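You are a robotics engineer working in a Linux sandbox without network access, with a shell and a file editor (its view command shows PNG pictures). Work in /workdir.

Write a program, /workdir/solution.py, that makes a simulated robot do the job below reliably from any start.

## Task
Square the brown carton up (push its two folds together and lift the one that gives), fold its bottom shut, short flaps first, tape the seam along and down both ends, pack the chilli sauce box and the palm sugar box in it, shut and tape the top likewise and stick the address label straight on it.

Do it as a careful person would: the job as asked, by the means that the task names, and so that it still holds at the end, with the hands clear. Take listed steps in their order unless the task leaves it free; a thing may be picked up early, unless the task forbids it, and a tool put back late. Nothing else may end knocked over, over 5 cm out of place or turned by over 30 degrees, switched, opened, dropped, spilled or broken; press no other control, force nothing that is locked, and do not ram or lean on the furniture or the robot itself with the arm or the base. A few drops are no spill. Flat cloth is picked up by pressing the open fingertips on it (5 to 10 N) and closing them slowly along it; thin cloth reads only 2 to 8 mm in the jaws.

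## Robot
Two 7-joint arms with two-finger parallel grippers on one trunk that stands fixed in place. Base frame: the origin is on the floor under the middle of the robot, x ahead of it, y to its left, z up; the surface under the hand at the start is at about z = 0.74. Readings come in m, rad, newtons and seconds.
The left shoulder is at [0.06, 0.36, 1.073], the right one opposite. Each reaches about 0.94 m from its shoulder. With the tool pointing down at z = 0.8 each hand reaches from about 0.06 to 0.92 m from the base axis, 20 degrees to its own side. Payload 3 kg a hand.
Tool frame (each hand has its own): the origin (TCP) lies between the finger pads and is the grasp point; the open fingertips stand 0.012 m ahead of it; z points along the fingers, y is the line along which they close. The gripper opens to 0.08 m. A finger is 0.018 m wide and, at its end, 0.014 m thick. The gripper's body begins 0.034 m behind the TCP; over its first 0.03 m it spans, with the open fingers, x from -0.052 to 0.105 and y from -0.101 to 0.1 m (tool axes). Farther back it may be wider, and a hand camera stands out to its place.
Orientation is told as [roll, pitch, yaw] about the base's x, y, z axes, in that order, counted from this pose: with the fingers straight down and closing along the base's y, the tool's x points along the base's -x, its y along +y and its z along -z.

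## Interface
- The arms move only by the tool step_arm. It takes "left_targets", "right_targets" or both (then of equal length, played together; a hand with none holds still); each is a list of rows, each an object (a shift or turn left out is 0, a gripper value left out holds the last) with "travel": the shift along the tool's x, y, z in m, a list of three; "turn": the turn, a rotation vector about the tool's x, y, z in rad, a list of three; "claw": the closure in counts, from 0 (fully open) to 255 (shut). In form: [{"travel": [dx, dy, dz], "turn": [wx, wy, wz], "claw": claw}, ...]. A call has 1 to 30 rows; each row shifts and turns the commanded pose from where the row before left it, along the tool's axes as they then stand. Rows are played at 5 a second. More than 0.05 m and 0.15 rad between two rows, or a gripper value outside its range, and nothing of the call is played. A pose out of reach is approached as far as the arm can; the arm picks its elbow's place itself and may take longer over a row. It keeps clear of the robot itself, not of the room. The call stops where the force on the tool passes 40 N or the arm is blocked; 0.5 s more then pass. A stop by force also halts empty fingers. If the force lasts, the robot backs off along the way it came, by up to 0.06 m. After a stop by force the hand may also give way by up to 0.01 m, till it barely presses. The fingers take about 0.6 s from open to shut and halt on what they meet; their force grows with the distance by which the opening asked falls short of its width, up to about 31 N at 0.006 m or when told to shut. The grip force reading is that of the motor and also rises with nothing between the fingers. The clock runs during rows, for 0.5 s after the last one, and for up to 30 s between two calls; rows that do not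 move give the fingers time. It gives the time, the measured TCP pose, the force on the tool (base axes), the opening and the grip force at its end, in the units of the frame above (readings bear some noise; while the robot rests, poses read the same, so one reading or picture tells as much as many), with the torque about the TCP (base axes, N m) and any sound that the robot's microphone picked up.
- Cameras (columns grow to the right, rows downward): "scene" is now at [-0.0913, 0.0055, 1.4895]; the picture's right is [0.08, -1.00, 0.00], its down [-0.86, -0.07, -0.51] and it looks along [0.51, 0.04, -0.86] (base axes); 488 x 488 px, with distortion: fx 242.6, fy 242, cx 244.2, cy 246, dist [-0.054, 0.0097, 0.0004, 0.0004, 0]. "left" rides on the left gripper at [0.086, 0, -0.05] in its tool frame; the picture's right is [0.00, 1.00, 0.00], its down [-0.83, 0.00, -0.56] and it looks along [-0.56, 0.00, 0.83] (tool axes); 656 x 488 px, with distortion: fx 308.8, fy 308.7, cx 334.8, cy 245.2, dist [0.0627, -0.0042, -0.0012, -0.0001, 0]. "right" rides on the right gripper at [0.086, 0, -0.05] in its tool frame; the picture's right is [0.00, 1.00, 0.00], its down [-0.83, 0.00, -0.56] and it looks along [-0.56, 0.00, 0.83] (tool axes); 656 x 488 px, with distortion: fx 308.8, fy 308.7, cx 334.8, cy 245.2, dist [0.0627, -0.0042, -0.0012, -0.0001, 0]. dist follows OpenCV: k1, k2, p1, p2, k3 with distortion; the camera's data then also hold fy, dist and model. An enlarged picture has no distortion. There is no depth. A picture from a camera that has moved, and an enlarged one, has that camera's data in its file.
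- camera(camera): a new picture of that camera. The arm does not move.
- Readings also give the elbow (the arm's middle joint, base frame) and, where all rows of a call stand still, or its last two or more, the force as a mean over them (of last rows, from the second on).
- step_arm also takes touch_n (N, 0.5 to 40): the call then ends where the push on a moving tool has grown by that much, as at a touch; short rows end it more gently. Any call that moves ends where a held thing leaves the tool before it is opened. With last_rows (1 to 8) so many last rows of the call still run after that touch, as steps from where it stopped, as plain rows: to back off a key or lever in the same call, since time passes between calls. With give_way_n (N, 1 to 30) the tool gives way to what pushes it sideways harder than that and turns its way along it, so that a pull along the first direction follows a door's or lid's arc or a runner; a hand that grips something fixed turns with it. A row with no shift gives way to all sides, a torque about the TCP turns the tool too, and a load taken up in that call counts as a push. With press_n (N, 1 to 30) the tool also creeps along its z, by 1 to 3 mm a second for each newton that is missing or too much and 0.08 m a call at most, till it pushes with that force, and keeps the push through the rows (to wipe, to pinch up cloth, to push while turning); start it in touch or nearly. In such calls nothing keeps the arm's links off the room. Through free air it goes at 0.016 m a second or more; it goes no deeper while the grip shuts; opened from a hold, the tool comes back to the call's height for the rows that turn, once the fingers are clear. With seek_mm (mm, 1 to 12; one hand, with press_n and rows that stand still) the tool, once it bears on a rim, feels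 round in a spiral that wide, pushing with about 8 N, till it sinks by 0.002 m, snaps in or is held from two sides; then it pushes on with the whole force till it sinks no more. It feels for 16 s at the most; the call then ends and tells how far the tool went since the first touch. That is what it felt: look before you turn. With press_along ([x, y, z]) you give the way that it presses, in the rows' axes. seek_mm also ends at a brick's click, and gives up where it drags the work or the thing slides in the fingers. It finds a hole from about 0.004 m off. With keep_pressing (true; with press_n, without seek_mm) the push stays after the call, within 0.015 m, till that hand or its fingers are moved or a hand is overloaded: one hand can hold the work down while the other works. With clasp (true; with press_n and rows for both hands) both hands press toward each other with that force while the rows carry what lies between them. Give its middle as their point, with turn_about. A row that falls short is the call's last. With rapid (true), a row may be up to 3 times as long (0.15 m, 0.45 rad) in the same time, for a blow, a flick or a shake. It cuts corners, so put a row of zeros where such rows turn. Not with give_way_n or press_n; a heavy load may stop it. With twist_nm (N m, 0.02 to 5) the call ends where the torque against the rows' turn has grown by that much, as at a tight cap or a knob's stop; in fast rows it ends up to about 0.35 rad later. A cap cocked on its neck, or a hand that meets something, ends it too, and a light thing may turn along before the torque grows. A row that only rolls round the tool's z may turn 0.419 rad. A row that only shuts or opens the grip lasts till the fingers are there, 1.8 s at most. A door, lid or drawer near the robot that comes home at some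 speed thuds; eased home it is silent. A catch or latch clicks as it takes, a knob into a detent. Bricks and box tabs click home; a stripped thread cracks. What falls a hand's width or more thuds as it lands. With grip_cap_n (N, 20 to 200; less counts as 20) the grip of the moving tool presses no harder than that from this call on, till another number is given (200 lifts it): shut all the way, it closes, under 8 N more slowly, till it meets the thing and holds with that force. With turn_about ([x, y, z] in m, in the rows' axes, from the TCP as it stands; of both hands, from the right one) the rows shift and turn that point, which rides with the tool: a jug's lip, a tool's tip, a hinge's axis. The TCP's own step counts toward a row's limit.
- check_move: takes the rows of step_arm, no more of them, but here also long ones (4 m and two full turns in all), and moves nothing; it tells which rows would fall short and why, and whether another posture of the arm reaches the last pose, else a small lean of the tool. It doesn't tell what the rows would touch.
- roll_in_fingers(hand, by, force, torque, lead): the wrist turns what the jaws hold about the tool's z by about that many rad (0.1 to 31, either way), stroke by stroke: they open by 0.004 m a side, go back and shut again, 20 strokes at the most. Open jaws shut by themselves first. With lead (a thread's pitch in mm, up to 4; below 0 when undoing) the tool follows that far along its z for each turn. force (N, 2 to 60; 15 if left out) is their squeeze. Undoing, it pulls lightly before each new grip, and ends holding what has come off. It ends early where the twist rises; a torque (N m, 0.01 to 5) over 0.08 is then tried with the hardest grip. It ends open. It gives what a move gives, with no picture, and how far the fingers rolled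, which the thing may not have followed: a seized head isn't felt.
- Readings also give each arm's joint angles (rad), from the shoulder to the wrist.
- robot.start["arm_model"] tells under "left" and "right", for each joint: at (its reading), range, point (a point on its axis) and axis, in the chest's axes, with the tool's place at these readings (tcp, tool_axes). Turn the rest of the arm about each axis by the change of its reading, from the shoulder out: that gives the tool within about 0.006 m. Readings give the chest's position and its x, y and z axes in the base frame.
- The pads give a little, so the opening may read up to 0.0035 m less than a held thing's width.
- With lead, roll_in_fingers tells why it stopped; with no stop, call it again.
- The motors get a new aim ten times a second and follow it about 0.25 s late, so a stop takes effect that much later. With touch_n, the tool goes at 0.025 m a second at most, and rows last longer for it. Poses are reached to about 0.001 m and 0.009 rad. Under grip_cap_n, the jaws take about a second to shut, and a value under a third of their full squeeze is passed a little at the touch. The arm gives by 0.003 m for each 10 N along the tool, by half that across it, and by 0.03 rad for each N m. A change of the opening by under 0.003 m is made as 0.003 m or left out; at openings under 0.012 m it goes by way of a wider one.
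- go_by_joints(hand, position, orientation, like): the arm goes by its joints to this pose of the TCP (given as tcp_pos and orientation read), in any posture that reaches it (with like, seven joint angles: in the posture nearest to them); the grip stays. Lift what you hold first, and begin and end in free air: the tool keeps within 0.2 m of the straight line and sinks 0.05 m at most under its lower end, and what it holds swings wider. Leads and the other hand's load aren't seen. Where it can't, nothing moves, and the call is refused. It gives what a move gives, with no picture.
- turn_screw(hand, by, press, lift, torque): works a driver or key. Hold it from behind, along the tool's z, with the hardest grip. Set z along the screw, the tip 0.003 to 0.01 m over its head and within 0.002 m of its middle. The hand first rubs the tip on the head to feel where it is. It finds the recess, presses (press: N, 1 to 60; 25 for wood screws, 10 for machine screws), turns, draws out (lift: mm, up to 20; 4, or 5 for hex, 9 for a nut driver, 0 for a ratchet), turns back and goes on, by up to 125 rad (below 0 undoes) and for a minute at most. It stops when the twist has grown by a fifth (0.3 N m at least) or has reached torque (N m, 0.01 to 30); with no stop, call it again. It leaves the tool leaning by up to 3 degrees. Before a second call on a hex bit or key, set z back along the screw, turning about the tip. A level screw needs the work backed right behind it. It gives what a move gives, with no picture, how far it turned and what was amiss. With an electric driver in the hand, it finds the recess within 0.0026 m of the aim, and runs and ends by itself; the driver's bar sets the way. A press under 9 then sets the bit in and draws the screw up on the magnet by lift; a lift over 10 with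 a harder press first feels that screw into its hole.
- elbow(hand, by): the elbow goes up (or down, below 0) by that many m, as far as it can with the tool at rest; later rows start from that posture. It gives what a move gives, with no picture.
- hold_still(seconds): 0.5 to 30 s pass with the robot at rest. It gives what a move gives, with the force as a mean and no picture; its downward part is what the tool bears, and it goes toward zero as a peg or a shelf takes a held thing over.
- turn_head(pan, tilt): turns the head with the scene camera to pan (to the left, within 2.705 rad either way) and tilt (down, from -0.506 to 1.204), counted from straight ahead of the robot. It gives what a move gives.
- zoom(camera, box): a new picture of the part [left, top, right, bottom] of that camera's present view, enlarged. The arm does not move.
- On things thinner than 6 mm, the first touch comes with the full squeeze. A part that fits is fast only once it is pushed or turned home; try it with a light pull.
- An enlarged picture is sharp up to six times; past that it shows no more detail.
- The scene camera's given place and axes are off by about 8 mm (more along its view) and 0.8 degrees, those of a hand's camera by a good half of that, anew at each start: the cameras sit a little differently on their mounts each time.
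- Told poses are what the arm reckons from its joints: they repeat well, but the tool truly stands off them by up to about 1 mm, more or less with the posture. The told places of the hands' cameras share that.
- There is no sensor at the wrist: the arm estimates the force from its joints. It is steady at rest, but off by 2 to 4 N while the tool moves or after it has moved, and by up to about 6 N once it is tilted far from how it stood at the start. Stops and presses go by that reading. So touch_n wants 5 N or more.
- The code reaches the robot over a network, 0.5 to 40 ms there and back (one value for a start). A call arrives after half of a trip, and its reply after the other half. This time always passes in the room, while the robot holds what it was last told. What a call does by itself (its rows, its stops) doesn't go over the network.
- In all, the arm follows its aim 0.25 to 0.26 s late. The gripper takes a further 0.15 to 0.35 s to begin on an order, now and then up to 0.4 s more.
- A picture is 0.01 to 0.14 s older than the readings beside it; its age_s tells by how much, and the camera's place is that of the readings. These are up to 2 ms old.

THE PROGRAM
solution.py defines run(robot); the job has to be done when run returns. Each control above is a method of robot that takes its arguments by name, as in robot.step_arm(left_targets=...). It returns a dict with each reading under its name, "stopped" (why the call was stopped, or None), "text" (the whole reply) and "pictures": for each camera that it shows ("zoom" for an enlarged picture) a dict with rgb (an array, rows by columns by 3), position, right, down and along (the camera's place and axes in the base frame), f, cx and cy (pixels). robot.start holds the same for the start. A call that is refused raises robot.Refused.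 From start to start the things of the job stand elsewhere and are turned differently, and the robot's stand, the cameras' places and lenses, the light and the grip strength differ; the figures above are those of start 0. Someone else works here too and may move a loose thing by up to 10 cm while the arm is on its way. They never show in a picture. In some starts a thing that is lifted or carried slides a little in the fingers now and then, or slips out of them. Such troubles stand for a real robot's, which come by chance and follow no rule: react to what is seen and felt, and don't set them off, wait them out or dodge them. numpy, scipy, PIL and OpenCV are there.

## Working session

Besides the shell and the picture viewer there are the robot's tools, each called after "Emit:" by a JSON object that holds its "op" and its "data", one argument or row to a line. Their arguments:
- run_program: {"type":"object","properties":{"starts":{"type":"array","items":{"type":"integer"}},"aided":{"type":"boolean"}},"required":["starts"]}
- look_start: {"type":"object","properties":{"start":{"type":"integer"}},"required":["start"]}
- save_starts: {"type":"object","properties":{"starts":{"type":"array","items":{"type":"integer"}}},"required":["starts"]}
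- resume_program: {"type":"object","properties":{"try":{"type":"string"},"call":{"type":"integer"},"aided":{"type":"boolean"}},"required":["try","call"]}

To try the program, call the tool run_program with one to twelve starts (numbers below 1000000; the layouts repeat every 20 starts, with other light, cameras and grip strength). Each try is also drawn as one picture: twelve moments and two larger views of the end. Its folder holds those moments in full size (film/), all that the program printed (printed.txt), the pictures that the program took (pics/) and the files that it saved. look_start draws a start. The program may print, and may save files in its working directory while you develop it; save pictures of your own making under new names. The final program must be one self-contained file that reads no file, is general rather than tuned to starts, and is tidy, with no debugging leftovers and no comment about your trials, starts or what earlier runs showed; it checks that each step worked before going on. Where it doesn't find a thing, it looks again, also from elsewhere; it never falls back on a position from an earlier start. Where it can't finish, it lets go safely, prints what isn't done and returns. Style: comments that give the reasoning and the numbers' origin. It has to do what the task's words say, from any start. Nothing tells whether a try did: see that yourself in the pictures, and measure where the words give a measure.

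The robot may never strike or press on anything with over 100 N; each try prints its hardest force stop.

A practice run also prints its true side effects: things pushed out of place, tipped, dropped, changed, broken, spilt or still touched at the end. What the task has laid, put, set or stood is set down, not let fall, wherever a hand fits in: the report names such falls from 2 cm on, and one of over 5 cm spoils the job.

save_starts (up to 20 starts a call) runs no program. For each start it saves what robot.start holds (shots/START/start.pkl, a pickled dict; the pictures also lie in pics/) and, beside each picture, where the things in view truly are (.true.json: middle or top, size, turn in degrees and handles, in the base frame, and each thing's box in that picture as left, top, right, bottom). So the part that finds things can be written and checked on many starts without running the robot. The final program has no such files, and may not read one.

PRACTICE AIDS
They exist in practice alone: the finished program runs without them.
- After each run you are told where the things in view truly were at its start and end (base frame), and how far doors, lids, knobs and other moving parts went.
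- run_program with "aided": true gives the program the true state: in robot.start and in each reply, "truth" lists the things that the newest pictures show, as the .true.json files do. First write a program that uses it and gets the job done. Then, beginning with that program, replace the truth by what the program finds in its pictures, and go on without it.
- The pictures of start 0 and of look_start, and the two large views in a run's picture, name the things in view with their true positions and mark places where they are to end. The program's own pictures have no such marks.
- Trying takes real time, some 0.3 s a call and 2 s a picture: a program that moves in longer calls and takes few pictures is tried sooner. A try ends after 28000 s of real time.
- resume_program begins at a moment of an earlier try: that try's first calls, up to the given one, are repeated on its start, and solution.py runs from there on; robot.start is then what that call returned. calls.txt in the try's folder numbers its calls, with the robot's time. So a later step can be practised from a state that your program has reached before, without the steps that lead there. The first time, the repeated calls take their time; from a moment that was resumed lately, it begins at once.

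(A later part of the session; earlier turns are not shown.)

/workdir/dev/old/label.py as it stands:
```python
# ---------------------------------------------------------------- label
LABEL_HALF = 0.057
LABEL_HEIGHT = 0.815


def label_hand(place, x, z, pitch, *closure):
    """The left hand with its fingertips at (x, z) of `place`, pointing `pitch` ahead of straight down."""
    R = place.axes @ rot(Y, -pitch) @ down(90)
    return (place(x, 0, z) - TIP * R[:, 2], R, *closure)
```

```bash
cd /workdir/dev; wc -l *.py | tail -40; cat all.sh; cat tr.sh; ls /workdir | tail -30
```

```text
    88 base.py
    70 boxes.py
   217 carton.py
    31 clr.py
   235 core.py
    46 dbg.py
    57 dry.py
    40 e1.py
    65 e2.py
    49 e3.py
   122 eyes.py
    27 findset.py
    92 flaps.py
   161 gun.py
   186 job.py
    41 kin.py
    49 label.py
    19 lib.py
    38 locset.py
    13 mont.py
    50 plan.py
    15 res.py
    22 shapes.py
   219 sight.py
    14 sq.py
    11 sq17.py
    44 sweep.py
    18 truth.py
    44 vis.py
    82 wrap.py
  2165 total
#!/bin/bash
cd /workdir/dev; ./mk.sh core.py sight.py shapes.py plan.py eyes.py carton.py flaps.py gun.py boxes.py label.py job.py "$@"
#!/bin/bash
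# tr.sh RUN [grep pattern]: compact trace
cat /workdir/runs/$1*/trace.txt | sed -E 's/\[ +/[/g; s/ +/ /g; s/ \]/]/g; s/\. / /g; s/\.\]/]/g' | grep -E "${2:-.}" | cut -c1-${3:-200}
__pycache__
dev
pics
runs
shots
solution.py
start0
```

```bash
cd /workdir/dev; cat core.py
```

```text
from contextlib import suppress

import cv2
import numpy as np
from scipy import ndimage, optimize
from scipy.spatial.transform import Rotation

X, Y, Z = np.eye(3)
HANDS = ("left", "right")
TABLE = 0.74
TIP = 0.012  # the fingertips stand this far ahead of the TCP
OPEN, SHUT = 0, 255


class Trouble(Exception):
    """A step did not come out as it should."""


class Blocked(Trouble):
    """A hand did not get where it was to go."""


class Short(Blocked):
    """A pose is out of the arm's reach."""


class Slipped(Trouble):
    """The held thing left the fingers."""


# ---------------------------------------------------------------- geometry

def sin(degrees):
    return np.sin(np.radians(degrees))


def cos(degrees):
    return np.cos(np.radians(degrees))


def unit(v):
    return np.asarray(v, float) / np.linalg.norm(v)


def rot(axis, degrees):
    return Rotation.from_rotvec(unit(axis) * np.radians(degrees)).as_matrix()


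def wrap(degrees, period=360):
    return (degrees + period / 2) % period - period / 2


def at_height(p, z):
    return np.array([p[0], p[1], z])


def down(yaw=0):
    """Fingers straight down; at yaw 0 they close along y and the camera is on the robot's side."""
    return rot(Z, yaw) @ np.diag([-1.0, 1.0, -1.0])


def leaning(outward, lean):
    """Wrist leant `lean` degrees toward the level direction `outward`, camera on that side."""
    z = -cos(lean) * Z - sin(lean) * outward
    x = cos(lean) * outward - sin(lean) * Z
    return np.column_stack([x, np.cross(z, x), z])


def claw(opening):
    return int(round(255 * (1 - opening / 0.08)))


def raised(pose, by, *closure):
    return (pose[0] + by * Z, pose[1], *closure)


class Place:
    """A spot on the table with a heading: local x and y are shifted and turned, z stays the height."""
    SLACK = np.array([0.001, 0.001, 0.3])  # changes of about the same weight in a fit

    def __init__(self, x, y, yaw=0.0):
        self.origin = np.array([x, y, 0.0])
        self.yaw = yaw
        self.axes = rot(Z, yaw)

    def __call__(self, *p):
        return self.origin + self.axes @ np.ravel(p)

    def points(self, local):
        return self.origin + local @ self.axes.T

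    def local(self, p):
        return (np.asarray(p) - self.origin) @ self.axes

    def way(self, poses):
        return [(self(p), self.axes @ R, *rest) for p, R, *rest in poses]

    def toward(self, other, share):
        spot = self.origin + share * (other.origin - self.origin)
        return Place(*spot[:2], self.yaw + share * (other.yaw - self.yaw))

    def changed(self, x, y, yaw):
        return Place(self.origin[0] + x, self.origin[1] + y, self.yaw + yaw)

    def moved(self, x, y):
        return Place(*self(x, y, 0)[:2], self.yaw)

    def turned(self, degrees):
        return self.changed(0, 0, degrees)

    def near(self, other, distance, degrees):
        return np.linalg.norm(self.origin - other.origin) < distance and abs(wrap(self.yaw - other.yaw)) < degrees

    def __repr__(self):
        return f"({self.origin[0]:.4f}, {self.origin[1]:.4f}, {self.yaw:.1f} deg)"


# ---------------------------------------------------------------- motion
REST = {"left": (np.array([0.42, 0.33, 1.08]), down()), "right": (np.array([0.45, -0.50, 1.08]), down())}
ELBOW_UP = (0, -0.1, 0, 2.4, 0, 0.85, 0)


class Arms:
    """Turns poses in the base frame into the relative rows of step_arm."""

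    def __init__(self, robot):
        self.robot = robot
        self.reading = robot.start
        self.aim = {hand: self.pose(hand) for hand in HANDS}

    def pose(self, hand):
        turn = Rotation.from_euler("xyz", self.reading[hand + "_orientation"]).as_matrix()
        return np.array(self.reading[hand + "_tcp_pos"]), turn @ down()

    def force(self, hand):
        return np.array(self.reading[hand + "_contact_force"])

    def width(self, hand):
        return self.reading[hand + "_width"]

    def holds(self, hand):
        return self.reading[hand + "_finger_force"] > 10 and self.width(hand) > 0.01

    def heard(self, sound):
        return any(sound in line for line in self.reading["text"].splitlines() if line.startswith("heard"))

    def move(self, left=None, right=None, step=0.045, turn=0.14, **options):
        """Go through the poses (position, axes[, claw]) in straight lines, both hands in step.

        `step` (m) and `turn` (rad) are the longest row, at 5 rows a second.  Returns True where
        an asked-for touch ended the move; any other stop, or falling short, raises Trouble.
        """
        ways = {hand: way if isinstance(way, list) else [way]
                for hand, way in zip(HANDS, (left, right)) if way is not None}
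        rows = {hand: [] for hand in ways}
        poses = {hand: [self.aim[hand]] for hand in ways}
        for goals in zip(*ways.values()):
            legs = []
            for hand, goal in zip(ways, goals):
                p, R = poses[hand][-1]
                legs.append((hand, p, R, goal[0] - p, Rotation.from_matrix(R.T @ goal[1]).as_rotvec(), goal[2:]))
            count = max(max(np.linalg.norm(leg[3]) / step, np.linalg.norm(leg[4]) / turn) for leg in legs)
            count = max(1, int(np.ceil(count - 1e-6)))
            for hand, p, R, shift, spin, closure in legs:
                for i in range(1, count + 1):
                    row = {"travel": (poses[hand][-1][1].T @ shift / count).tolist(), "turn": (spin / count).tolist()}
                    if closure and i == 1:
                        row["claw"] = int(closure[0])
                    rows[hand].append(row)
                    poses[hand].append((p + shift * i / count, R @ Rotation.from_rotvec(spin * i / count).as_matrix()))
        total = len(next(iter(rows.values())))
        for first in range(0, total, 30):
            for hand in ways:
                self.aim[hand] = poses[hand][min(first + 30, total)]
            reading = self.robot.step_arm(**{hand + "_targets": rows[hand][first:first + 30] for hand in ways}, **options)
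            if self.take(reading, ways, "touch_n" in options):
                return True
        return False

    def take(self, reading, moved, touching=False):
        """Note a call's reply.  After a stop, or a pose out of reach, the rows go on from where the hand is."""
        self.reading, stopped = reading, reading["stopped"]
        short = {hand: line for hand in moved for line in reading["text"].splitlines()
                 if line.startswith(hand + " hand out of reach") and self.off_aim(hand, 0.003)}
        for hand in HANDS:
            if hand in short or stopped:
                self.aim[hand] = self.pose(hand)
        if stopped and "left the tool" in stopped:
            raise Slipped(stopped)
        if stopped and not touching:
            raise Blocked(stopped)
        if short:
            raise Short(" ".join(short.values()))
        return bool(stopped)

    def swing(self, hand, pose, like):
        """Go by the joints, into the posture nearest to `like`, so that what follows starts well within their range."""
        turn = Rotation.from_matrix(pose[1] @ down().T).as_euler("xyz")
        try:
            reading = self.robot.go_by_joints(hand=hand, position=pose[0].tolist(), orientation=turn.tolist(), like=list(like))
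        except self.robot.Refused as refusal:
            raise Trouble(str(refusal))
        self.take(reading, [hand])
        self.aim[hand] = self.pose(hand)

    def off_aim(self, hand, distance):
        (p, R), (aim_p, aim_R) = self.pose(hand), self.aim[hand]
        return np.linalg.norm(p - aim_p) > distance or Rotation.from_matrix(R.T @ aim_R).magnitude() > 10 * distance

    def go(self, hand, way, **options):
        return self.move(**{hand: way}, **options)

    def shifted(self, hand, by, *closure):
        p, R = self.aim[hand]
        return (p + by, R, *closure)

    def shift(self, hand, by, **options):
        return self.go(hand, self.shifted(hand, by), **options)

    def grip(self, hand, closure, **options):
        self.take(self.robot.step_arm(**{hand + "_targets": [{"claw": int(closure)}]}, **options), [hand])
        return self.width(hand)

    def rest(self, seconds=0.5):
        self.take(self.robot.hold_still(seconds=seconds), [])

    def withdraw(self, *hands):
        """Straight up over everything on the table, then out of the head's view."""
        for hand in hands or HANDS:
            p, R = self.aim[hand]
            if np.linalg.norm(p - REST[hand][0]) > 0.005:
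                if p[2] < 1.05:
                    with suppress(Short):
                        self.go(hand, (at_height(p, 1.05), R))
                self.swing(hand, REST[hand], ELBOW_UP)
```

```bash
cd /workdir/dev; cat carton.py
```

```text
# ---------------------------------------------------------------- carton
# In the carton's place, y runs along the seam to the left and x away from the robot.
HALF_LONG, HALF_WIDE = 0.122, 0.087  # to the middle of the board, which is 4 mm thick
BOARD = 0.002                        # half that thickness
WALL, FLAP = 0.101, 0.086
RIM_BOTTOM_UP = TABLE + FLAP + WALL  # height of the long flaps' creases; the short flaps' lie a board lower
RIM_UPRIGHT = TABLE + BOARD + WALL
# Postures for level hands at the carton's ends that keep the elbows up and leave the wrists room to roll.
LEVEL_POSTURE = {"left": (-0.4, 0.85, 0.95, 2.4, 2.0, 0.95, -1.7), "right": (-0.5, 0.8, 0.2, 1.85, 1.0, 1.8, -1.1)}


class Sleeve(Place):
    """The carton's place, with its short walls `skew` degrees out of square: against x, or as it lies against z."""
    SLACK = np.array([0.001, 0.001, 0.3, 0.1])

    def __init__(self, place, skew=0.0, lying=False):
        super().__init__(*place.origin[:2], place.yaw)
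        self.skew, self.lying = skew, lying

    def points(self, local):
        lever = local[..., 2:] - TABLE if self.lying else local[..., :1]
        return super().points(local - lever * sin(self.skew) * Y)

    def changed(self, x, y, yaw, skew=0.0):
        return Sleeve(super().changed(x, y, yaw), self.skew + skew, self.lying)


def walls(low, high):
    """The corners of the walls' outer faces; the creases lie on the inner ones, so each edge has a notch."""
    return np.vstack([block((-HALF_WIDE - BOARD, HALF_WIDE + BOARD), (-0.119, 0.119), (low, high)),
                      block((-0.084, 0.084), (-HALF_LONG - BOARD, HALF_LONG + BOARD), (low + 2 * BOARD, high - 2 * BOARD))])


def foot(rim):
    return TABLE + 2 * BOARD * (rim == RIM_UPRIGHT)


def flap_tips(rim, angles):
    return np.array([(side * (HALF_WIDE + FLAP * sin(angle)), y, rim + FLAP * cos(angle))
                     for side, angle in zip((-1, 1), angles) for y in (-0.1175, 0.1175)])


def shut_shape(rim):
    lids = block((-0.085, 0.085), (-0.1175, 0.1175), (TABLE, rim + BOARD))
    return [(np.vstack([walls(foot(rim), rim - BOARD), lids]), "brown")]


def open_shape(rim, angles=(0, 0)):
    """The walls up to the rim, and the flaps, of which the near and the far one lean out by these angles."""
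    flaps = np.vstack([walls(rim - 2 * BOARD, rim + FLAP)[8:], walls(rim - 2 * BOARD, rim)[:8], flap_tips(rim, angles)])
    return [(walls(foot(rim), rim), "brown"), (flaps, None)]


# Let go after squaring, the sleeve springs back by 15 to 20 degrees; the clasp for turning it then sets it square.
LYING = [(np.vstack([block((-0.137, 0.137), (-0.1175, 0.1175), (TABLE, TABLE + 0.171)),
                     block((-0.133, 0.133), (-0.124, 0.124), (TABLE + 0.006, TABLE + 0.165))]), "brown")]


def slide_flat(arms, start, end):
    """Press on the flat carton with both hands and slide it; they lean so that a far one can be reached."""
    def hands(place, height):
        return place.way([(np.array([x, y, height]), leaning(np.sign(y) * Y, 20), SHUT) for x, y in ((-0.03, 0.105), (0, -0.085))])

    pressing = TABLE + 4 * BOARD + 0.012  # the leaning fingertips then lie 2 mm under the upper face, at about 6 N
    for height, step in ((0.92, 0.045), (pressing + 0.015, 0.045), (pressing, 0.004)):
        arms.move(*hands(start, height), step=step)
    arms.move(*map(list, zip(*[hands(start.toward(end, share), pressing) for share in np.linspace(0, 1, 7)[1:]])), step=0.015)
    arms.move(*hands(end, 0.92))


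def fold_hands(hinge, short_up, long_up, squeeze, leans, overlap):
    """Both hands at the two folds of the sleeve, whose lower walls rise from the crease at `hinge`.

    Each fold bears on the inner side of a pair of fingers, `overlap` above their tips.
    """
    long_out, short_out = rot(X, long_up) @ -Z, rot(X, -short_up) @ -Z
    crease = (TABLE + 2 * BOARD * cos(min(short_up, long_up))) * Z
    folds = (crease + 0.24 * rot(X, long_up) @ Y, crease - 0.17 * rot(X, -short_up) @ Y)
    across = unit(folds[0] - folds[1])
    poses = []
    for side, fold, lean in zip((1, -1), folds, leans):
        R = leaning(side * Y, lean)
        # The creases lie on the board's inner face; the finger meets the outer edge of one of the two walls.
        edge = fold + 2 * BOARD * max(side * long_out, -side * short_out, key=lambda out: out @ R[:, 0])
        p = edge - side * across * squeeze / 2 - R @ (-0.009, 0, TIP - overlap)
        p[2] = max(p[2], TABLE + 0.0015 + TIP * cos(lean) + 0.009 * abs(sin(lean)))
        poses += hinge.way([(p, R, claw(0.06))])
    return poses


# Rise of the short and the long wall (deg), squeeze (m), the hands' leans (deg) and overlap (m).
# Once the left fold is up, the two folds are kept level, so that the push runs square to the fingers.
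# The creases spring back, so they are bent on to 132 degrees (they lock at 135) before the long wall is
# laid down.  The left hand leans just enough to clear the wall above it.
SQUARING = (
    (0, 5, 0.014, (-5, -3), 0.007), (0, 15, 0.012, (0, -3), 0.007), (0, 30, 0.010, (0, -3), 0.007),
    (12, 32, 0.008, (3, 0), 0.008), (25, 33, 0.006, (5, 3), 0.010), (36, 33, 0.004, (7, 5), 0.011),
    (44, 34, 0.004, (9, 5), 0.011), (54, 37, 0.004, (13, 5), 0.011), (64, 40, 0.004, (19, 5), 0.011),
    (75, 43, 0.004, (28, 5), 0.011), (86, 46, 0.003, (38, 5), 0.011), (86, 28, 0.002, (38, 5), 0.009),
    (87, 14, 0.001, (34, 5), 0.007), (88, 5, 0, (30, 5), 0.005))


def squeeze(arms, place):
    """How hard (N) the two hands push toward each other along the place's y."""
    return (arms.force("left") - arms.force("right")) @ place.axes @ Y / 2


def take_folds(arms, hinge):
    """Bring the hands down beside the flat carton and against its two folds; tells whether they found both."""
    wide = fold_hands(hinge, 0, 0, -0.016, (-5, -3), 0.008)
    for height in (0.92, 0.772):
        arms.move(*[(at_height(p, height), R, c) for p, R, c in wide])
    if arms.move(*wide, step=0.004, touch_n=12):
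        return False
    arms.move(*fold_hands(hinge, 0, 0, 0.014, (-5, -3), 0.008), step=0.003)
    if squeeze(arms, hinge) < 5:
        arms.move(*wide, step=0.01)
        return False
    return True


def open_sleeve(arms, hinge):
    """Push the folds together and lift the left one; ends with the sleeve lying on its long wall."""
    for shape in SQUARING:
        arms.move(*fold_hands(hinge, *shape), step=0.006)  # slowly, since the creases resist a quick bend
    along = hinge.axes @ Y
    arms.move([arms.shifted("left", 0.02 * along), arms.shifted("left", 0.03 * along + 0.08 * Z)],
              [arms.shifted("right", -0.03 * along), arms.shifted("right", -0.08 * along)], step=0.02)


def clasp_hands(place, point, roll, lean, gap):
    """Both hands with their spread fingertips on the end walls at `point` = (x, z).

    At roll 0 the cameras point down, at 90 toward the robot, at 180 up; `lean` swings the wrists
    toward the cameras' side, about the line through the fingertips.
    """
    poses = []
    for side in (1, -1):
        R = rot(Y, roll) @ leaning(side * Y, 90 + lean)
        reach = TIP * cos(lean) + 0.009 * abs(sin(lean))
        tip = np.array([point[0], side * (HALF_LONG + BOARD + gap + reach - TIP * cos(lean)), point[1]])
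        poses += place.way([(tip - TIP * R[:, 2], R, claw(0.045))])
    return poses


def level_hands(arms, carton):
    for hand, pose in zip(HANDS, clasp_hands(carton, (0, 1.05), 90, 0, 0.08)):
        arms.swing(hand, pose, LEVEL_POSTURE[hand])


def tip_over(arms, start, end, outline, point, lean=0):
    """Clasp the carton by its end walls at `point`, turn its near side up and set it down at `end`.

    `outline` is (half depth, height) of the carton as it stands; the wrists end `lean` degrees over level.
    """
    corners = np.array([(x - point[0], 0, z - point[1]) for x in (-outline[0], outline[0])
                        for z in (TABLE, TABLE + outline[1])])
    # 4 mm too close make 10 N.  A leaning sleeve takes twice that to come square, and only once it is off the table.
    for gap, lift, step in ((0.05, 0, 0.045), (0.006, 0, 0.008), (-0.001, 0, 0.0015), (-0.004, 0.012, 0.0012)):
        arms.move(*clasp_hands(start, (point[0], point[1] + lift), 90, 0, gap), step=step)
    if squeeze(arms, start) < 4:
        raise Trouble("the carton is not between the hands")
    last_x = -(rot(Y, 90) @ corners.mean(0))[0]
    way = []
    for share in np.linspace(0, 1, 13):
        height = TABLE - min((corners @ rot(Y, 90 * share).T)[:, 2])
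        x = point[0] + share * (last_x - point[0])
        way.append(clasp_hands(start.toward(end, share), (x, height + 0.015), 90 + 90 * share, share * lean, -0.004))
    arms.move(*map(list, zip(*way)), step=0.015)
    arms.move(*clasp_hands(end, (last_x, height - 0.001), 180, lean, -0.004), step=0.003)
    if squeeze(arms, end) < 4:
        raise Slipped("the carton slipped from between the hands")
    arms.move(*clasp_hands(end, (last_x, height), 180, lean, 0.03), step=0.005)


def stand_bottom_up(arms, carton, work):
    """Stand the lying sleeve on its far flaps; held high up, so that the hands' bodies clear the table."""
    carton = carton.moved(0, -0.1 * sin(carton.skew))  # where it will be once the hands have pushed it square
    level_hands(arms, carton)
    tip_over(arms, carton, work, (WALL / 2 + FLAP, 2 * (HALF_WIDE + BOARD)), (0, 0.875))


def stand_upright(arms, carton, work):
    """Two quarter turns, each with the fingers on the end walls themselves, clear of the loose flaps."""
    depth, height = HALF_WIDE + BOARD, RIM_BOTTOM_UP + 2 * BOARD - TABLE
    level_hands(arms, carton)
    tip_over(arms, carton, work, (depth, height), (-0.05, 0.877))
    arms.move(*clasp_hands(work, (0.0155, 0.87), 135, 0, 0.05))
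    tip_over(arms, work, work, (height / 2, 2 * depth), (0.0155, 0.87), lean=20)


def side_hands(place, half, top, gap):
    """Both hands pointing down, their open fingers flat on the two walls that lie `half` from the middle."""
    return place.way([(np.array([0, side * (half + gap), top - 0.025]) - R @ (-0.009, 0, TIP), R, OPEN)
                      for side in (1, -1) for R in [leaning(side * Y, 15)]])


def swivel(arms, start, end, half, top):
    """Take the shut carton between both hands and slide it from `start` to `end`."""
    now = np.degrees(np.arctan2(*(arms.aim["left"][0] - arms.aim["right"][0])[:2]))
    if abs(now + start.yaw) > 35:
        over = [side_hands(start.turned(-share * (now + start.yaw)), 0.15, top + 0.1, 0) for share in (2 / 3, 1 / 3)]
        arms.move(*map(list, zip(*over)))
    arms.move(*[[raised(pose, 0.1, OPEN), pose] for pose in side_hands(start, half, top, 0.015)])
    arms.move(*side_hands(start, half, top, -0.002), step=0.004)
    way = [side_hands(start.toward(end, share), half, top, -0.002) for share in np.linspace(0, 1, 10)[1:]]
    arms.move(*map(list, zip(*way)), step=0.02)
    clear = side_hands(end, half, top, 0.015)
    arms.move(*clear, step=0.005)
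    arms.move(*[raised(pose, 0.1) for pose in clear])


def turn_round(arms, carton, work, top):
    """Swap the carton's ends in three turns, as the arms would cross beyond about 60 degrees."""
    swivel(arms, carton, work.turned(45), HALF_LONG + BOARD, top)
    swivel(arms, work.turned(-45), work.turned(45), HALF_WIDE + BOARD, top)
    swivel(arms, work.turned(-45), work, HALF_LONG + BOARD, top)
```

```bash
cd /workdir/dev; cat job.py gun.py
```

```text
# ---------------------------------------------------------------- the job
class Job:
    def __init__(self, robot):
        self.robot, self.arms = robot, Arms(robot)
        self.flat = Thing("flat carton", [FLAT], range(-90, 90, 4), FLAT_ROUGH)
        self.gun = Thing("tape gun", [GUN, GUN_OVER], range(-180, 180, 6))
        self.label = Thing("address label", [LABEL], range(-60, 61, 5))
        self.chilli, self.sugar = Box("chilli sauce box", CHILLI, "red"), Box("palm sugar box", SUGAR, "yellow")
        self.eyes = self.work = self.carton = None

    def steps(self):
        return [("make room for the carton", self.prepare),
                ("square the carton up", self.square_up),
                ("fold its bottom shut", lambda: self.shut(RIM_BOTTOM_UP)),
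                ("tape its bottom", lambda: self.tape(RIM_BOTTOM_UP)),
                ("turn it upright", self.turn_upright),
                ("pack the chilli sauce box", lambda: self.pack(self.chilli, 1, 18, 0.8205)),
                ("pack the palm sugar box", lambda: self.pack(self.sugar, -1, 9, 0.808)),
                ("fold its top shut", lambda: self.shut(RIM_UPRIGHT)),
                ("tape its top", lambda: self.tape(RIM_UPRIGHT)),
                ("stick the label on", self.stick_label)]

    def see_carton(self, shape, state, near=None):
        self.arms.withdraw()
        self.carton = self.eyes.locate(shape, Sleeve(near) if near else self.carton, state)

    def see_held_carton(self, rim):
        self.carton = self.eyes.locate(shut_shape(rim), self.carton, "shut", in_view=0.6)

    def prepare(self):
        self.arms.withdraw()
        self.eyes = Eyes(self.robot, self.arms)
        self.eyes.calibrate(self.flat)
        self.make_room()

    def make_room(self):
        """Park the boxes and slide the carton to the work place, one at a time, looking afresh after each."""
        eyes = self.eyes
        for _ in range(8):
            for thing in (self.flat, self.gun, self.label, self.chilli, self.sugar):
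                eyes.find(thing)
            fixed = footprint(FEEDER, self.label.place) + self.gun.footprint()
            best = choose_work_place(eyes.front, fixed)
            if not (self.work and self.work.near(best, 0.025, 6)):
                self.work = best
            goal = self.work.moved(0, -0.085)  # the flat carton's middle, with its lower long wall on the work place
            way = [footprint(FLAT_ROUGH, self.flat.place.toward(goal, share))[0] for share in np.linspace(0, 1, 5)]
            for box, other, room in ((self.sugar, self.chilli, WORK_ROOM), (self.chilli, self.sugar, WORK_ROOM + WRIST_ROOM)):
                taken = placed(self.work, room) + way
                if gap(box.footprint(), taken) < 0.005:
                    spot = choose_parking(box, taken, fixed + other.footprint(), eyes.front, eyes.left)
                    if not box.place.near(spot, 0.02, 180):
                        with suppress(Slipped):
                            park_box(self.arms, eyes, box, spot)
                        self.arms.withdraw("left")
                        break
            else:
                if self.flat.place.near(goal, 0.008, 2):
                    return
                slide_flat(self.arms, self.flat.place, goal)
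                self.arms.withdraw()
        raise Trouble("the work place does not come clear")

    def square_up(self):
        for _ in range(3):
            crease = self.flat.place.moved(0, -0.035)  # between the two lower walls
            if take_folds(self.arms, crease):
                break
            self.arms.withdraw()
            self.make_room()
        else:
            raise Trouble("the folds do not come between the hands")
        open_sleeve(self.arms, crease)
        self.carton = Sleeve(self.flat.place.moved(0, 0.06), 17, lying=True)
        self.see_carton(LYING, "opened")
        stand_bottom_up(self.arms, self.carton, self.work)
        self.see_carton(open_shape(RIM_BOTTOM_UP), "standing on its flaps", self.work)
        spread(self.arms, self.carton, RIM_BOTTOM_UP, both=False)
        self.see_carton(open_shape(RIM_BOTTOM_UP, (0, 45)), "standing with its far flap spread")

    def shut(self, rim):
        shut_flaps(self.arms, self.carton, rim, both=rim == RIM_UPRIGHT)
        self.arms.withdraw("right")
        self.see_held_carton(rim)

    def tape(self, rim):
        """One strip up the right end and along the seam; then the carton is turned round for the other end."""
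        shape = shut_shape(rim)
        self.strip(rim, 0.112)
        self.see_carton(shape, "held shut by the tape")
        turn_round(self.arms, self.carton, self.work, rim + BOARD)
        self.see_carton(shape, "turned round", self.work)
        hold_seam(self.arms, self.carton, rim, 0.004)
        self.strip(rim, -0.06)
        self.see_carton(shape, "held shut by the tape")

    def strip(self, rim, until):
        """Lay a strip while the left hand holds the flaps; where it fails, another goes over it."""
        arms, eyes, gun, home = self.arms, self.eyes, self.gun, None
        for _ in range(4):
            try:
                take_gun(arms, eyes, gun, self.carton.yaw)
                lay_strip(arms, self.carton, rim, see_grip(arms, eyes), until)
                put_gun(arms, home or gun.place, self.carton.yaw, see_grip(arms, eyes))
            except Slipped:
                arms.withdraw("right")
            home = home or gun.place
            self.tidy_gun(home)
            self.see_held_carton(rim)
            if tape_lies(arms, eyes, self.carton, rim, 0.05):
                return
            hold_seam(arms, self.carton, rim, 0.003)
        raise Trouble("the tape does not lie along the seam")

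    def tidy_gun(self, home):
        for _ in range(5):
            if self.eyes.find(self.gun, ["right"]).near(home, 0.035, 20) and self.gun.shape is GUN:
                return
            with suppress(Slipped):
                bring_gun_home(self.arms, self.eyes, self.gun, home)
            self.arms.grip("right", claw(0.05), grip_cap_n=200)
            self.arms.withdraw("right")
        raise Trouble("the gun does not come back to its place")

    def turn_upright(self):
        stand_upright(self.arms, self.carton, self.work)
        self.see_carton(open_shape(RIM_UPRIGHT), "upright", self.work)
        spread(self.arms, self.carton, RIM_UPRIGHT, both=True)
        self.see_carton(open_shape(RIM_UPRIGHT, (45, 45)), "upright with its flaps spread")

    def pack(self, box, *how):
        for _ in range(4):
            self.eyes.find(box)
            with suppress(Slipped):
                pack_box(self.arms, self.eyes, box, self.carton, *how)
            done = packed(self.arms, self.eyes, box, self.carton)
            self.see_carton(open_shape(RIM_UPRIGHT, (45, 45)), "upright with its flaps spread")
            if done:
                return
        raise Trouble(f"the {box.name} is not in the carton")

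    def stick_label(self):
        arms, eyes, top = self.arms, self.eyes, RIM_UPRIGHT + BOARD
        room = placed(eyes.find(self.label), LABEL_ROOM)
        clear = next(place for y in np.arange(0, 1, 0.01) for place in [self.carton.changed(0, -y, 0)]
                     if gap(footprint(shut_shape(RIM_UPRIGHT), place), room) > 0.01)
        if not clear.near(self.carton, 0.005, 1):
            swivel(arms, self.carton, clear, HALF_LONG + BOARD, top)
            self.see_carton(shut_shape(RIM_UPRIGHT), "clear of the feeder", clear)
        for _ in range(3):
            spot = self.carton.moved(0.045, 0).turned(-90)  # on the far flap, which carries all of it
            with suppress(Slipped):
                take_label(arms, eyes, self.label)
                lay_label(arms, spot, top)
                press_label(arms, spot, top)
            self.see_carton(shut_shape(RIM_UPRIGHT), "shut")
            slant = label_slant(eyes, self.carton.moved(0.045, 0).turned(-90), top)
            if slant is not None:
                if slant > 5:
                    raise Trouble(f"the label lies {slant:.0f} degrees askew")
                return
            eyes.find(self.label)
        raise Trouble("the label does not come off the feeder")

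    def let_go(self):
        """Lower what a hand still holds till it stands; then open the hands and draw them away."""
        for hand in HANDS:
            with suppress(Trouble, self.robot.Refused):
                if self.arms.holds(hand):
                    p, R = self.arms.aim[hand]
                    self.arms.go(hand, (at_height(p, TABLE + 0.025), R), step=0.005, touch_n=6)
                self.arms.grip(hand, OPEN)
                self.arms.withdraw(hand)


def run(robot):
    job = Job(robot)
    steps = job.steps()
    for done, (_, step) in enumerate(steps):
        try:
            step()
        except (Trouble, robot.Refused) as trouble:
            job.let_go()
            print(f"Stopped, since {trouble}.  Not done: {'; '.join(name for name, _ in steps[done:])}.")
            return
    print("The carton is packed, taped and labelled.")
# ---------------------------------------------------------------- tape gun
# The gun's own axes: u from the handle to the roller, v across (it tapes toward -v), w up as it lies.
GUN_MID = 0.769
HANDLE_WIDTH = 0.022
ROLLER = np.array([0.1415, -0.0495, 0.0])
GUN_TOE = np.array([0.1535, -0.0495, -0.029])
GUN_POSTURE = (0.3, 0.7, -0.8, 2.3, 2.2, 0.9, 0.8)  # elbow inward: the wrist then has the range for the gun's half turn


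class Grip:
    """How the right hand holds the handle: the TCP's u, and the fingers' slant from -w toward u.

    The camera is on the w side.  Beyond about 45 degrees the handle's end would meet the palm.
    """
    SLACK = np.array([0.001, 0.3])

    def __init__(self, along=-0.095, slant=43, pose=None):
        self.along, self.slant, self.pose = along, slant, pose
        self.tcp, self.axes = np.array([along, -0.017, 0.005]), rot(Y, -slant) @ down(180)

    def hand(self, point, where, axes):
        """The hand's pose that has the gun's `point` at `where`, with the gun's axes as given."""
        return where + axes @ (self.tcp - point), axes @ self.axes

    def points(self, local):
        return self.pose[0] + (local - GUN_MID * Z - self.tcp) @ self.axes @ self.pose[1].T

    def changed(self, along, slant):
        return Grip(self.along + along, self.slant + slant, self.pose)


def see_grip(arms, eyes):
    """The gun may have slid in the fingers; the hand's camera sees that by the roll's edge and width."""
    picture = eyes.look("right")
    grip, share = max((fit([picture], GUN, Grip(slant=slant, pose=arms.pose("right")), (0.015, 0.01, 0.005, 0.003))
                       for slant in range(29, 60, 7)), key=lambda result: result[1])
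    if arms.width("right") < HANDLE_WIDTH / 2 or share < 0.25:
        raise Slipped("the gun is no longer held upright")
    return grip


def raising_way(gun, heading, grip):
    """From the gun lying at `gun` to upright, its toe on the table for as long as it would droop."""
    toe = gun(*GUN_TOE[:2], TABLE + 0.0005)
    pivot = np.array([min(toe[0], 0.68), toe[1], toe[2]])
    way = []
    for pitch, swing, slide, lift in (
            (0, 0, 0, 0), (10, 0, 0.3, 0), (18, 0.03, 0.7, 0), (26, 0.08, 1, 0), (33, 0.15, 1, 0), (40, 0.23, 1, 0), (48, 0.31, 1, 0), (55, 0.4, 1, 0),
            (62, 0.48, 1, 0), (69, 0.56, 1, 0.001), (76, 0.68, 1, 0.008), (83, 0.82, 1, 0.02), (90, 1, 1, 0.04)):
        axes = rot(Z, gun.yaw + swing * (heading + 180 - gun.yaw)) @ rot(Y, pitch)
        way.append(grip.hand(GUN_TOE, toe + slide * (pivot - toe) + lift * Z, axes))
    return way


def take_gun(arms, eyes, gun, heading):
    def look(place):
        pose = raising_way(place, heading, Grip())[0]
        arms.swing("right", raised(pose, 0.25), GUN_POSTURE)
        arms.go("right", raised(pose, 0.14, claw(0.06)))
        return eyes.look("right")

    for _ in range(3):
        (p, R), *way = raising_way(eyes.approach("right", gun, look), heading, Grip())
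        arms.go("right", (p + 0.035 * Z, R))
        if not arms.go("right", (p, R), step=0.005, touch_n=12) and abs(arms.grip("right", SHUT) - HANDLE_WIDTH) < 0.003:
            return arms.go("right", way, step=0.03)
        arms.grip("right", OPEN)
        arms.withdraw("right")
        eyes.find(gun, ["right"])
    raise Trouble("the gun's handle does not come between the fingers")


def put_gun(arms, home, heading, grip):
    arms.go("right", raising_way(home, heading, grip)[::-1], step=0.03)
    arms.grip("right", claw(0.06))
    arms.withdraw("right")


def bring_gun_home(arms, eyes, gun, home):
    """Lift the fallen gun by its handle's end, so that it turns in the fingers till it hangs; then lay it down face up."""
    end, length = -0.133, 0.287  # the TCP's u, which lets the handle's end pass the palm, and from there to the toe

    def hand(place, yaw, pitch=0):
        side, height = (1, 0.034) if gun.shape is GUN else (-1, 0.023)
        return place(side * (end + length * (1 - cos(pitch))), -0.017, TABLE + length * sin(pitch) + height * cos(pitch)), down(yaw)

    def grip_yaw(place):
        yaw = wrap(place.yaw - 80) + 80  # the wrist reaches from -100 to 175 degrees
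        return yaw if yaw < 175 else yaw - 180

    def look(place):
        yaw = grip_yaw(place)
        arms.go("right", (arms.aim["right"][0], down(yaw / 2)))
        return eyes.look_down("right", place.origin, yaw, 1.0)

    place = eyes.approach("right", gun, look)
    yaw = grip_yaw(place)
    arms.go("right", [raised(hand(place, yaw), 0.22, claw(0.05)), raised(hand(place, yaw), 0.035)])
    if arms.go("right", hand(place, yaw), step=0.005, touch_n=12) or abs(arms.grip("right", SHUT, grip_cap_n=20) - HANDLE_WIDTH) > 0.003:
        raise Slipped("the gun's handle does not come between the fingers")
    arms.go("right", [hand(place, yaw, pitch) for pitch in range(10, 70, 10)], step=0.02)
    last_yaw = home.yaw if abs(wrap(yaw - place.yaw)) < 90 else 175
    laid = home if last_yaw == home.yaw else home.turned(-5 - home.yaw)
    spot, high = laid.moved(-0.03, -0.017), TABLE + length + 0.03
    arms.go("right", [(at_height(arms.aim["right"][0], high), down(yaw)), (spot(0, 0, high), down((yaw + last_yaw) / 2)),
                      (spot(0, 0, high), down(last_yaw))], step=0.03)
    # At the lightest grip, friction holds the gun up to 35 degrees off plumb, so rocking the hand leaves the toe ahead.
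    # The hand then draws back as the gun tips, so that the toe trails.
    way = [(spot(0, 0, high), rot(spot.axes @ Y, tilt) @ down(last_yaw)) for tilt in (35, -35)]
    for pitch in (65, 55, 45, 30, 15):
        way.append((spot(0.11 - length * cos(pitch), 0, TABLE + length * sin(pitch) + 0.034 * cos(pitch)),
                    rot(spot.axes @ Y, 7.5 - pitch / 2) @ down(last_yaw)))
    arms.go("right", way + [(laid(end, -0.017, GUN_MID + z), down(last_yaw)) for z in (0.03, 0.005)], step=0.02)


def lay_strip(arms, carton, rim, grip, until):
    """Roll the tape up the right end wall, over the edge and along the seam to y = `until`."""
    def roll(*points, step):
        """Each point: the roller's axis along the seam and over the top, and the handle's lean ahead of upright."""
        arms.go("right", carton.way([
            grip.hand(ROLLER, np.array([0, y, rim + 2 * BOARD + z]),
                      np.column_stack([(0, -sin(lean), -cos(lean)), (0, -cos(lean), sin(lean)), -X]))
            for y, z, lean in points]), step=step)

    # The roller (radius 12 mm) comes up to the wall in small steps, till the tape is heard to take: the carton is too
    # light for a harder push.  At -62 degrees the roller is what touches first.
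    wall = -(HALF_LONG + BOARD + 0.012)
    try:
        roll((wall - 0.03, -0.04, -30), (wall - 0.015, -0.04, -62), step=0.03)
        for y in np.arange(wall - 0.006, wall + 0.012, 0.0015):
            roll((y, -0.04, -62), step=0.0015)
            if arms.heard("rip"):
                break
        roll((y + 0.0005, -0.035, -62), (y + 0.0005, 0, -62), step=0.004)
        roll((y, 0.014, -55), (y + 0.008, 0.02, -25), (-0.120, 0.018, 5), step=0.015)
        for z in (0.009, 0.007, 0.005):
            roll((-0.120, 0.018, 5), (-0.120, z, 5), step=0.003)
            roll((-0.06, z, 5), step=0.01)
            if arms.heard("rip"):
                break
            roll((-0.06, 0.018, 5), step=0.01)
        else:
            until = -0.06
        if until > -0.06:  # the tape now holds the flaps, so the left hand can make way
            arms.go("left", [arms.shifted("left", carton.axes @ (0, 0.02, 0.05)), (carton(0, 0.42, rim + 0.125), carton.axes @ leaning(Y, 20))])
            roll((until, z, 5), step=0.012)
        roll((until, 0.03, 0), (-0.2, 0.04, -10), step=0.025)
    except Blocked:
        arms.shift("right", carton.axes @ (0, -0.02, 0.03), step=0.01)
        roll((-0.2, 0.04, -10), step=0.025)


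def tape_lies(arms, eyes, carton, rim, until):
    """Whether the tape, a deeper orange than the board, runs from 40 mm down the right end along the seam to `until`."""
    arms.go("right", carton.way([(np.array([0, -0.21, rim + 0.12]), leaning(-Y, 11), OPEN)]))
    picture = eyes.look("right")
    arms.withdraw("right")
    line = [(-HALF_LONG - BOARD, rim - z) for z in (0.04, 0.028, 0.016)] + [(y, rim + BOARD) for y in np.arange(-0.11, until, 0.01)]
    across = np.array([[(x, y, z) for x in (-0.045, -0.011, 0.011, 0.045)] for y, z in line])
    depth = picture.read(picture.chroma.sum(2), picture.project(carton.points(across)))
    return np.all(np.abs(depth @ (-0.5, 0.5, 0.5, -0.5)) > 0.12)
```

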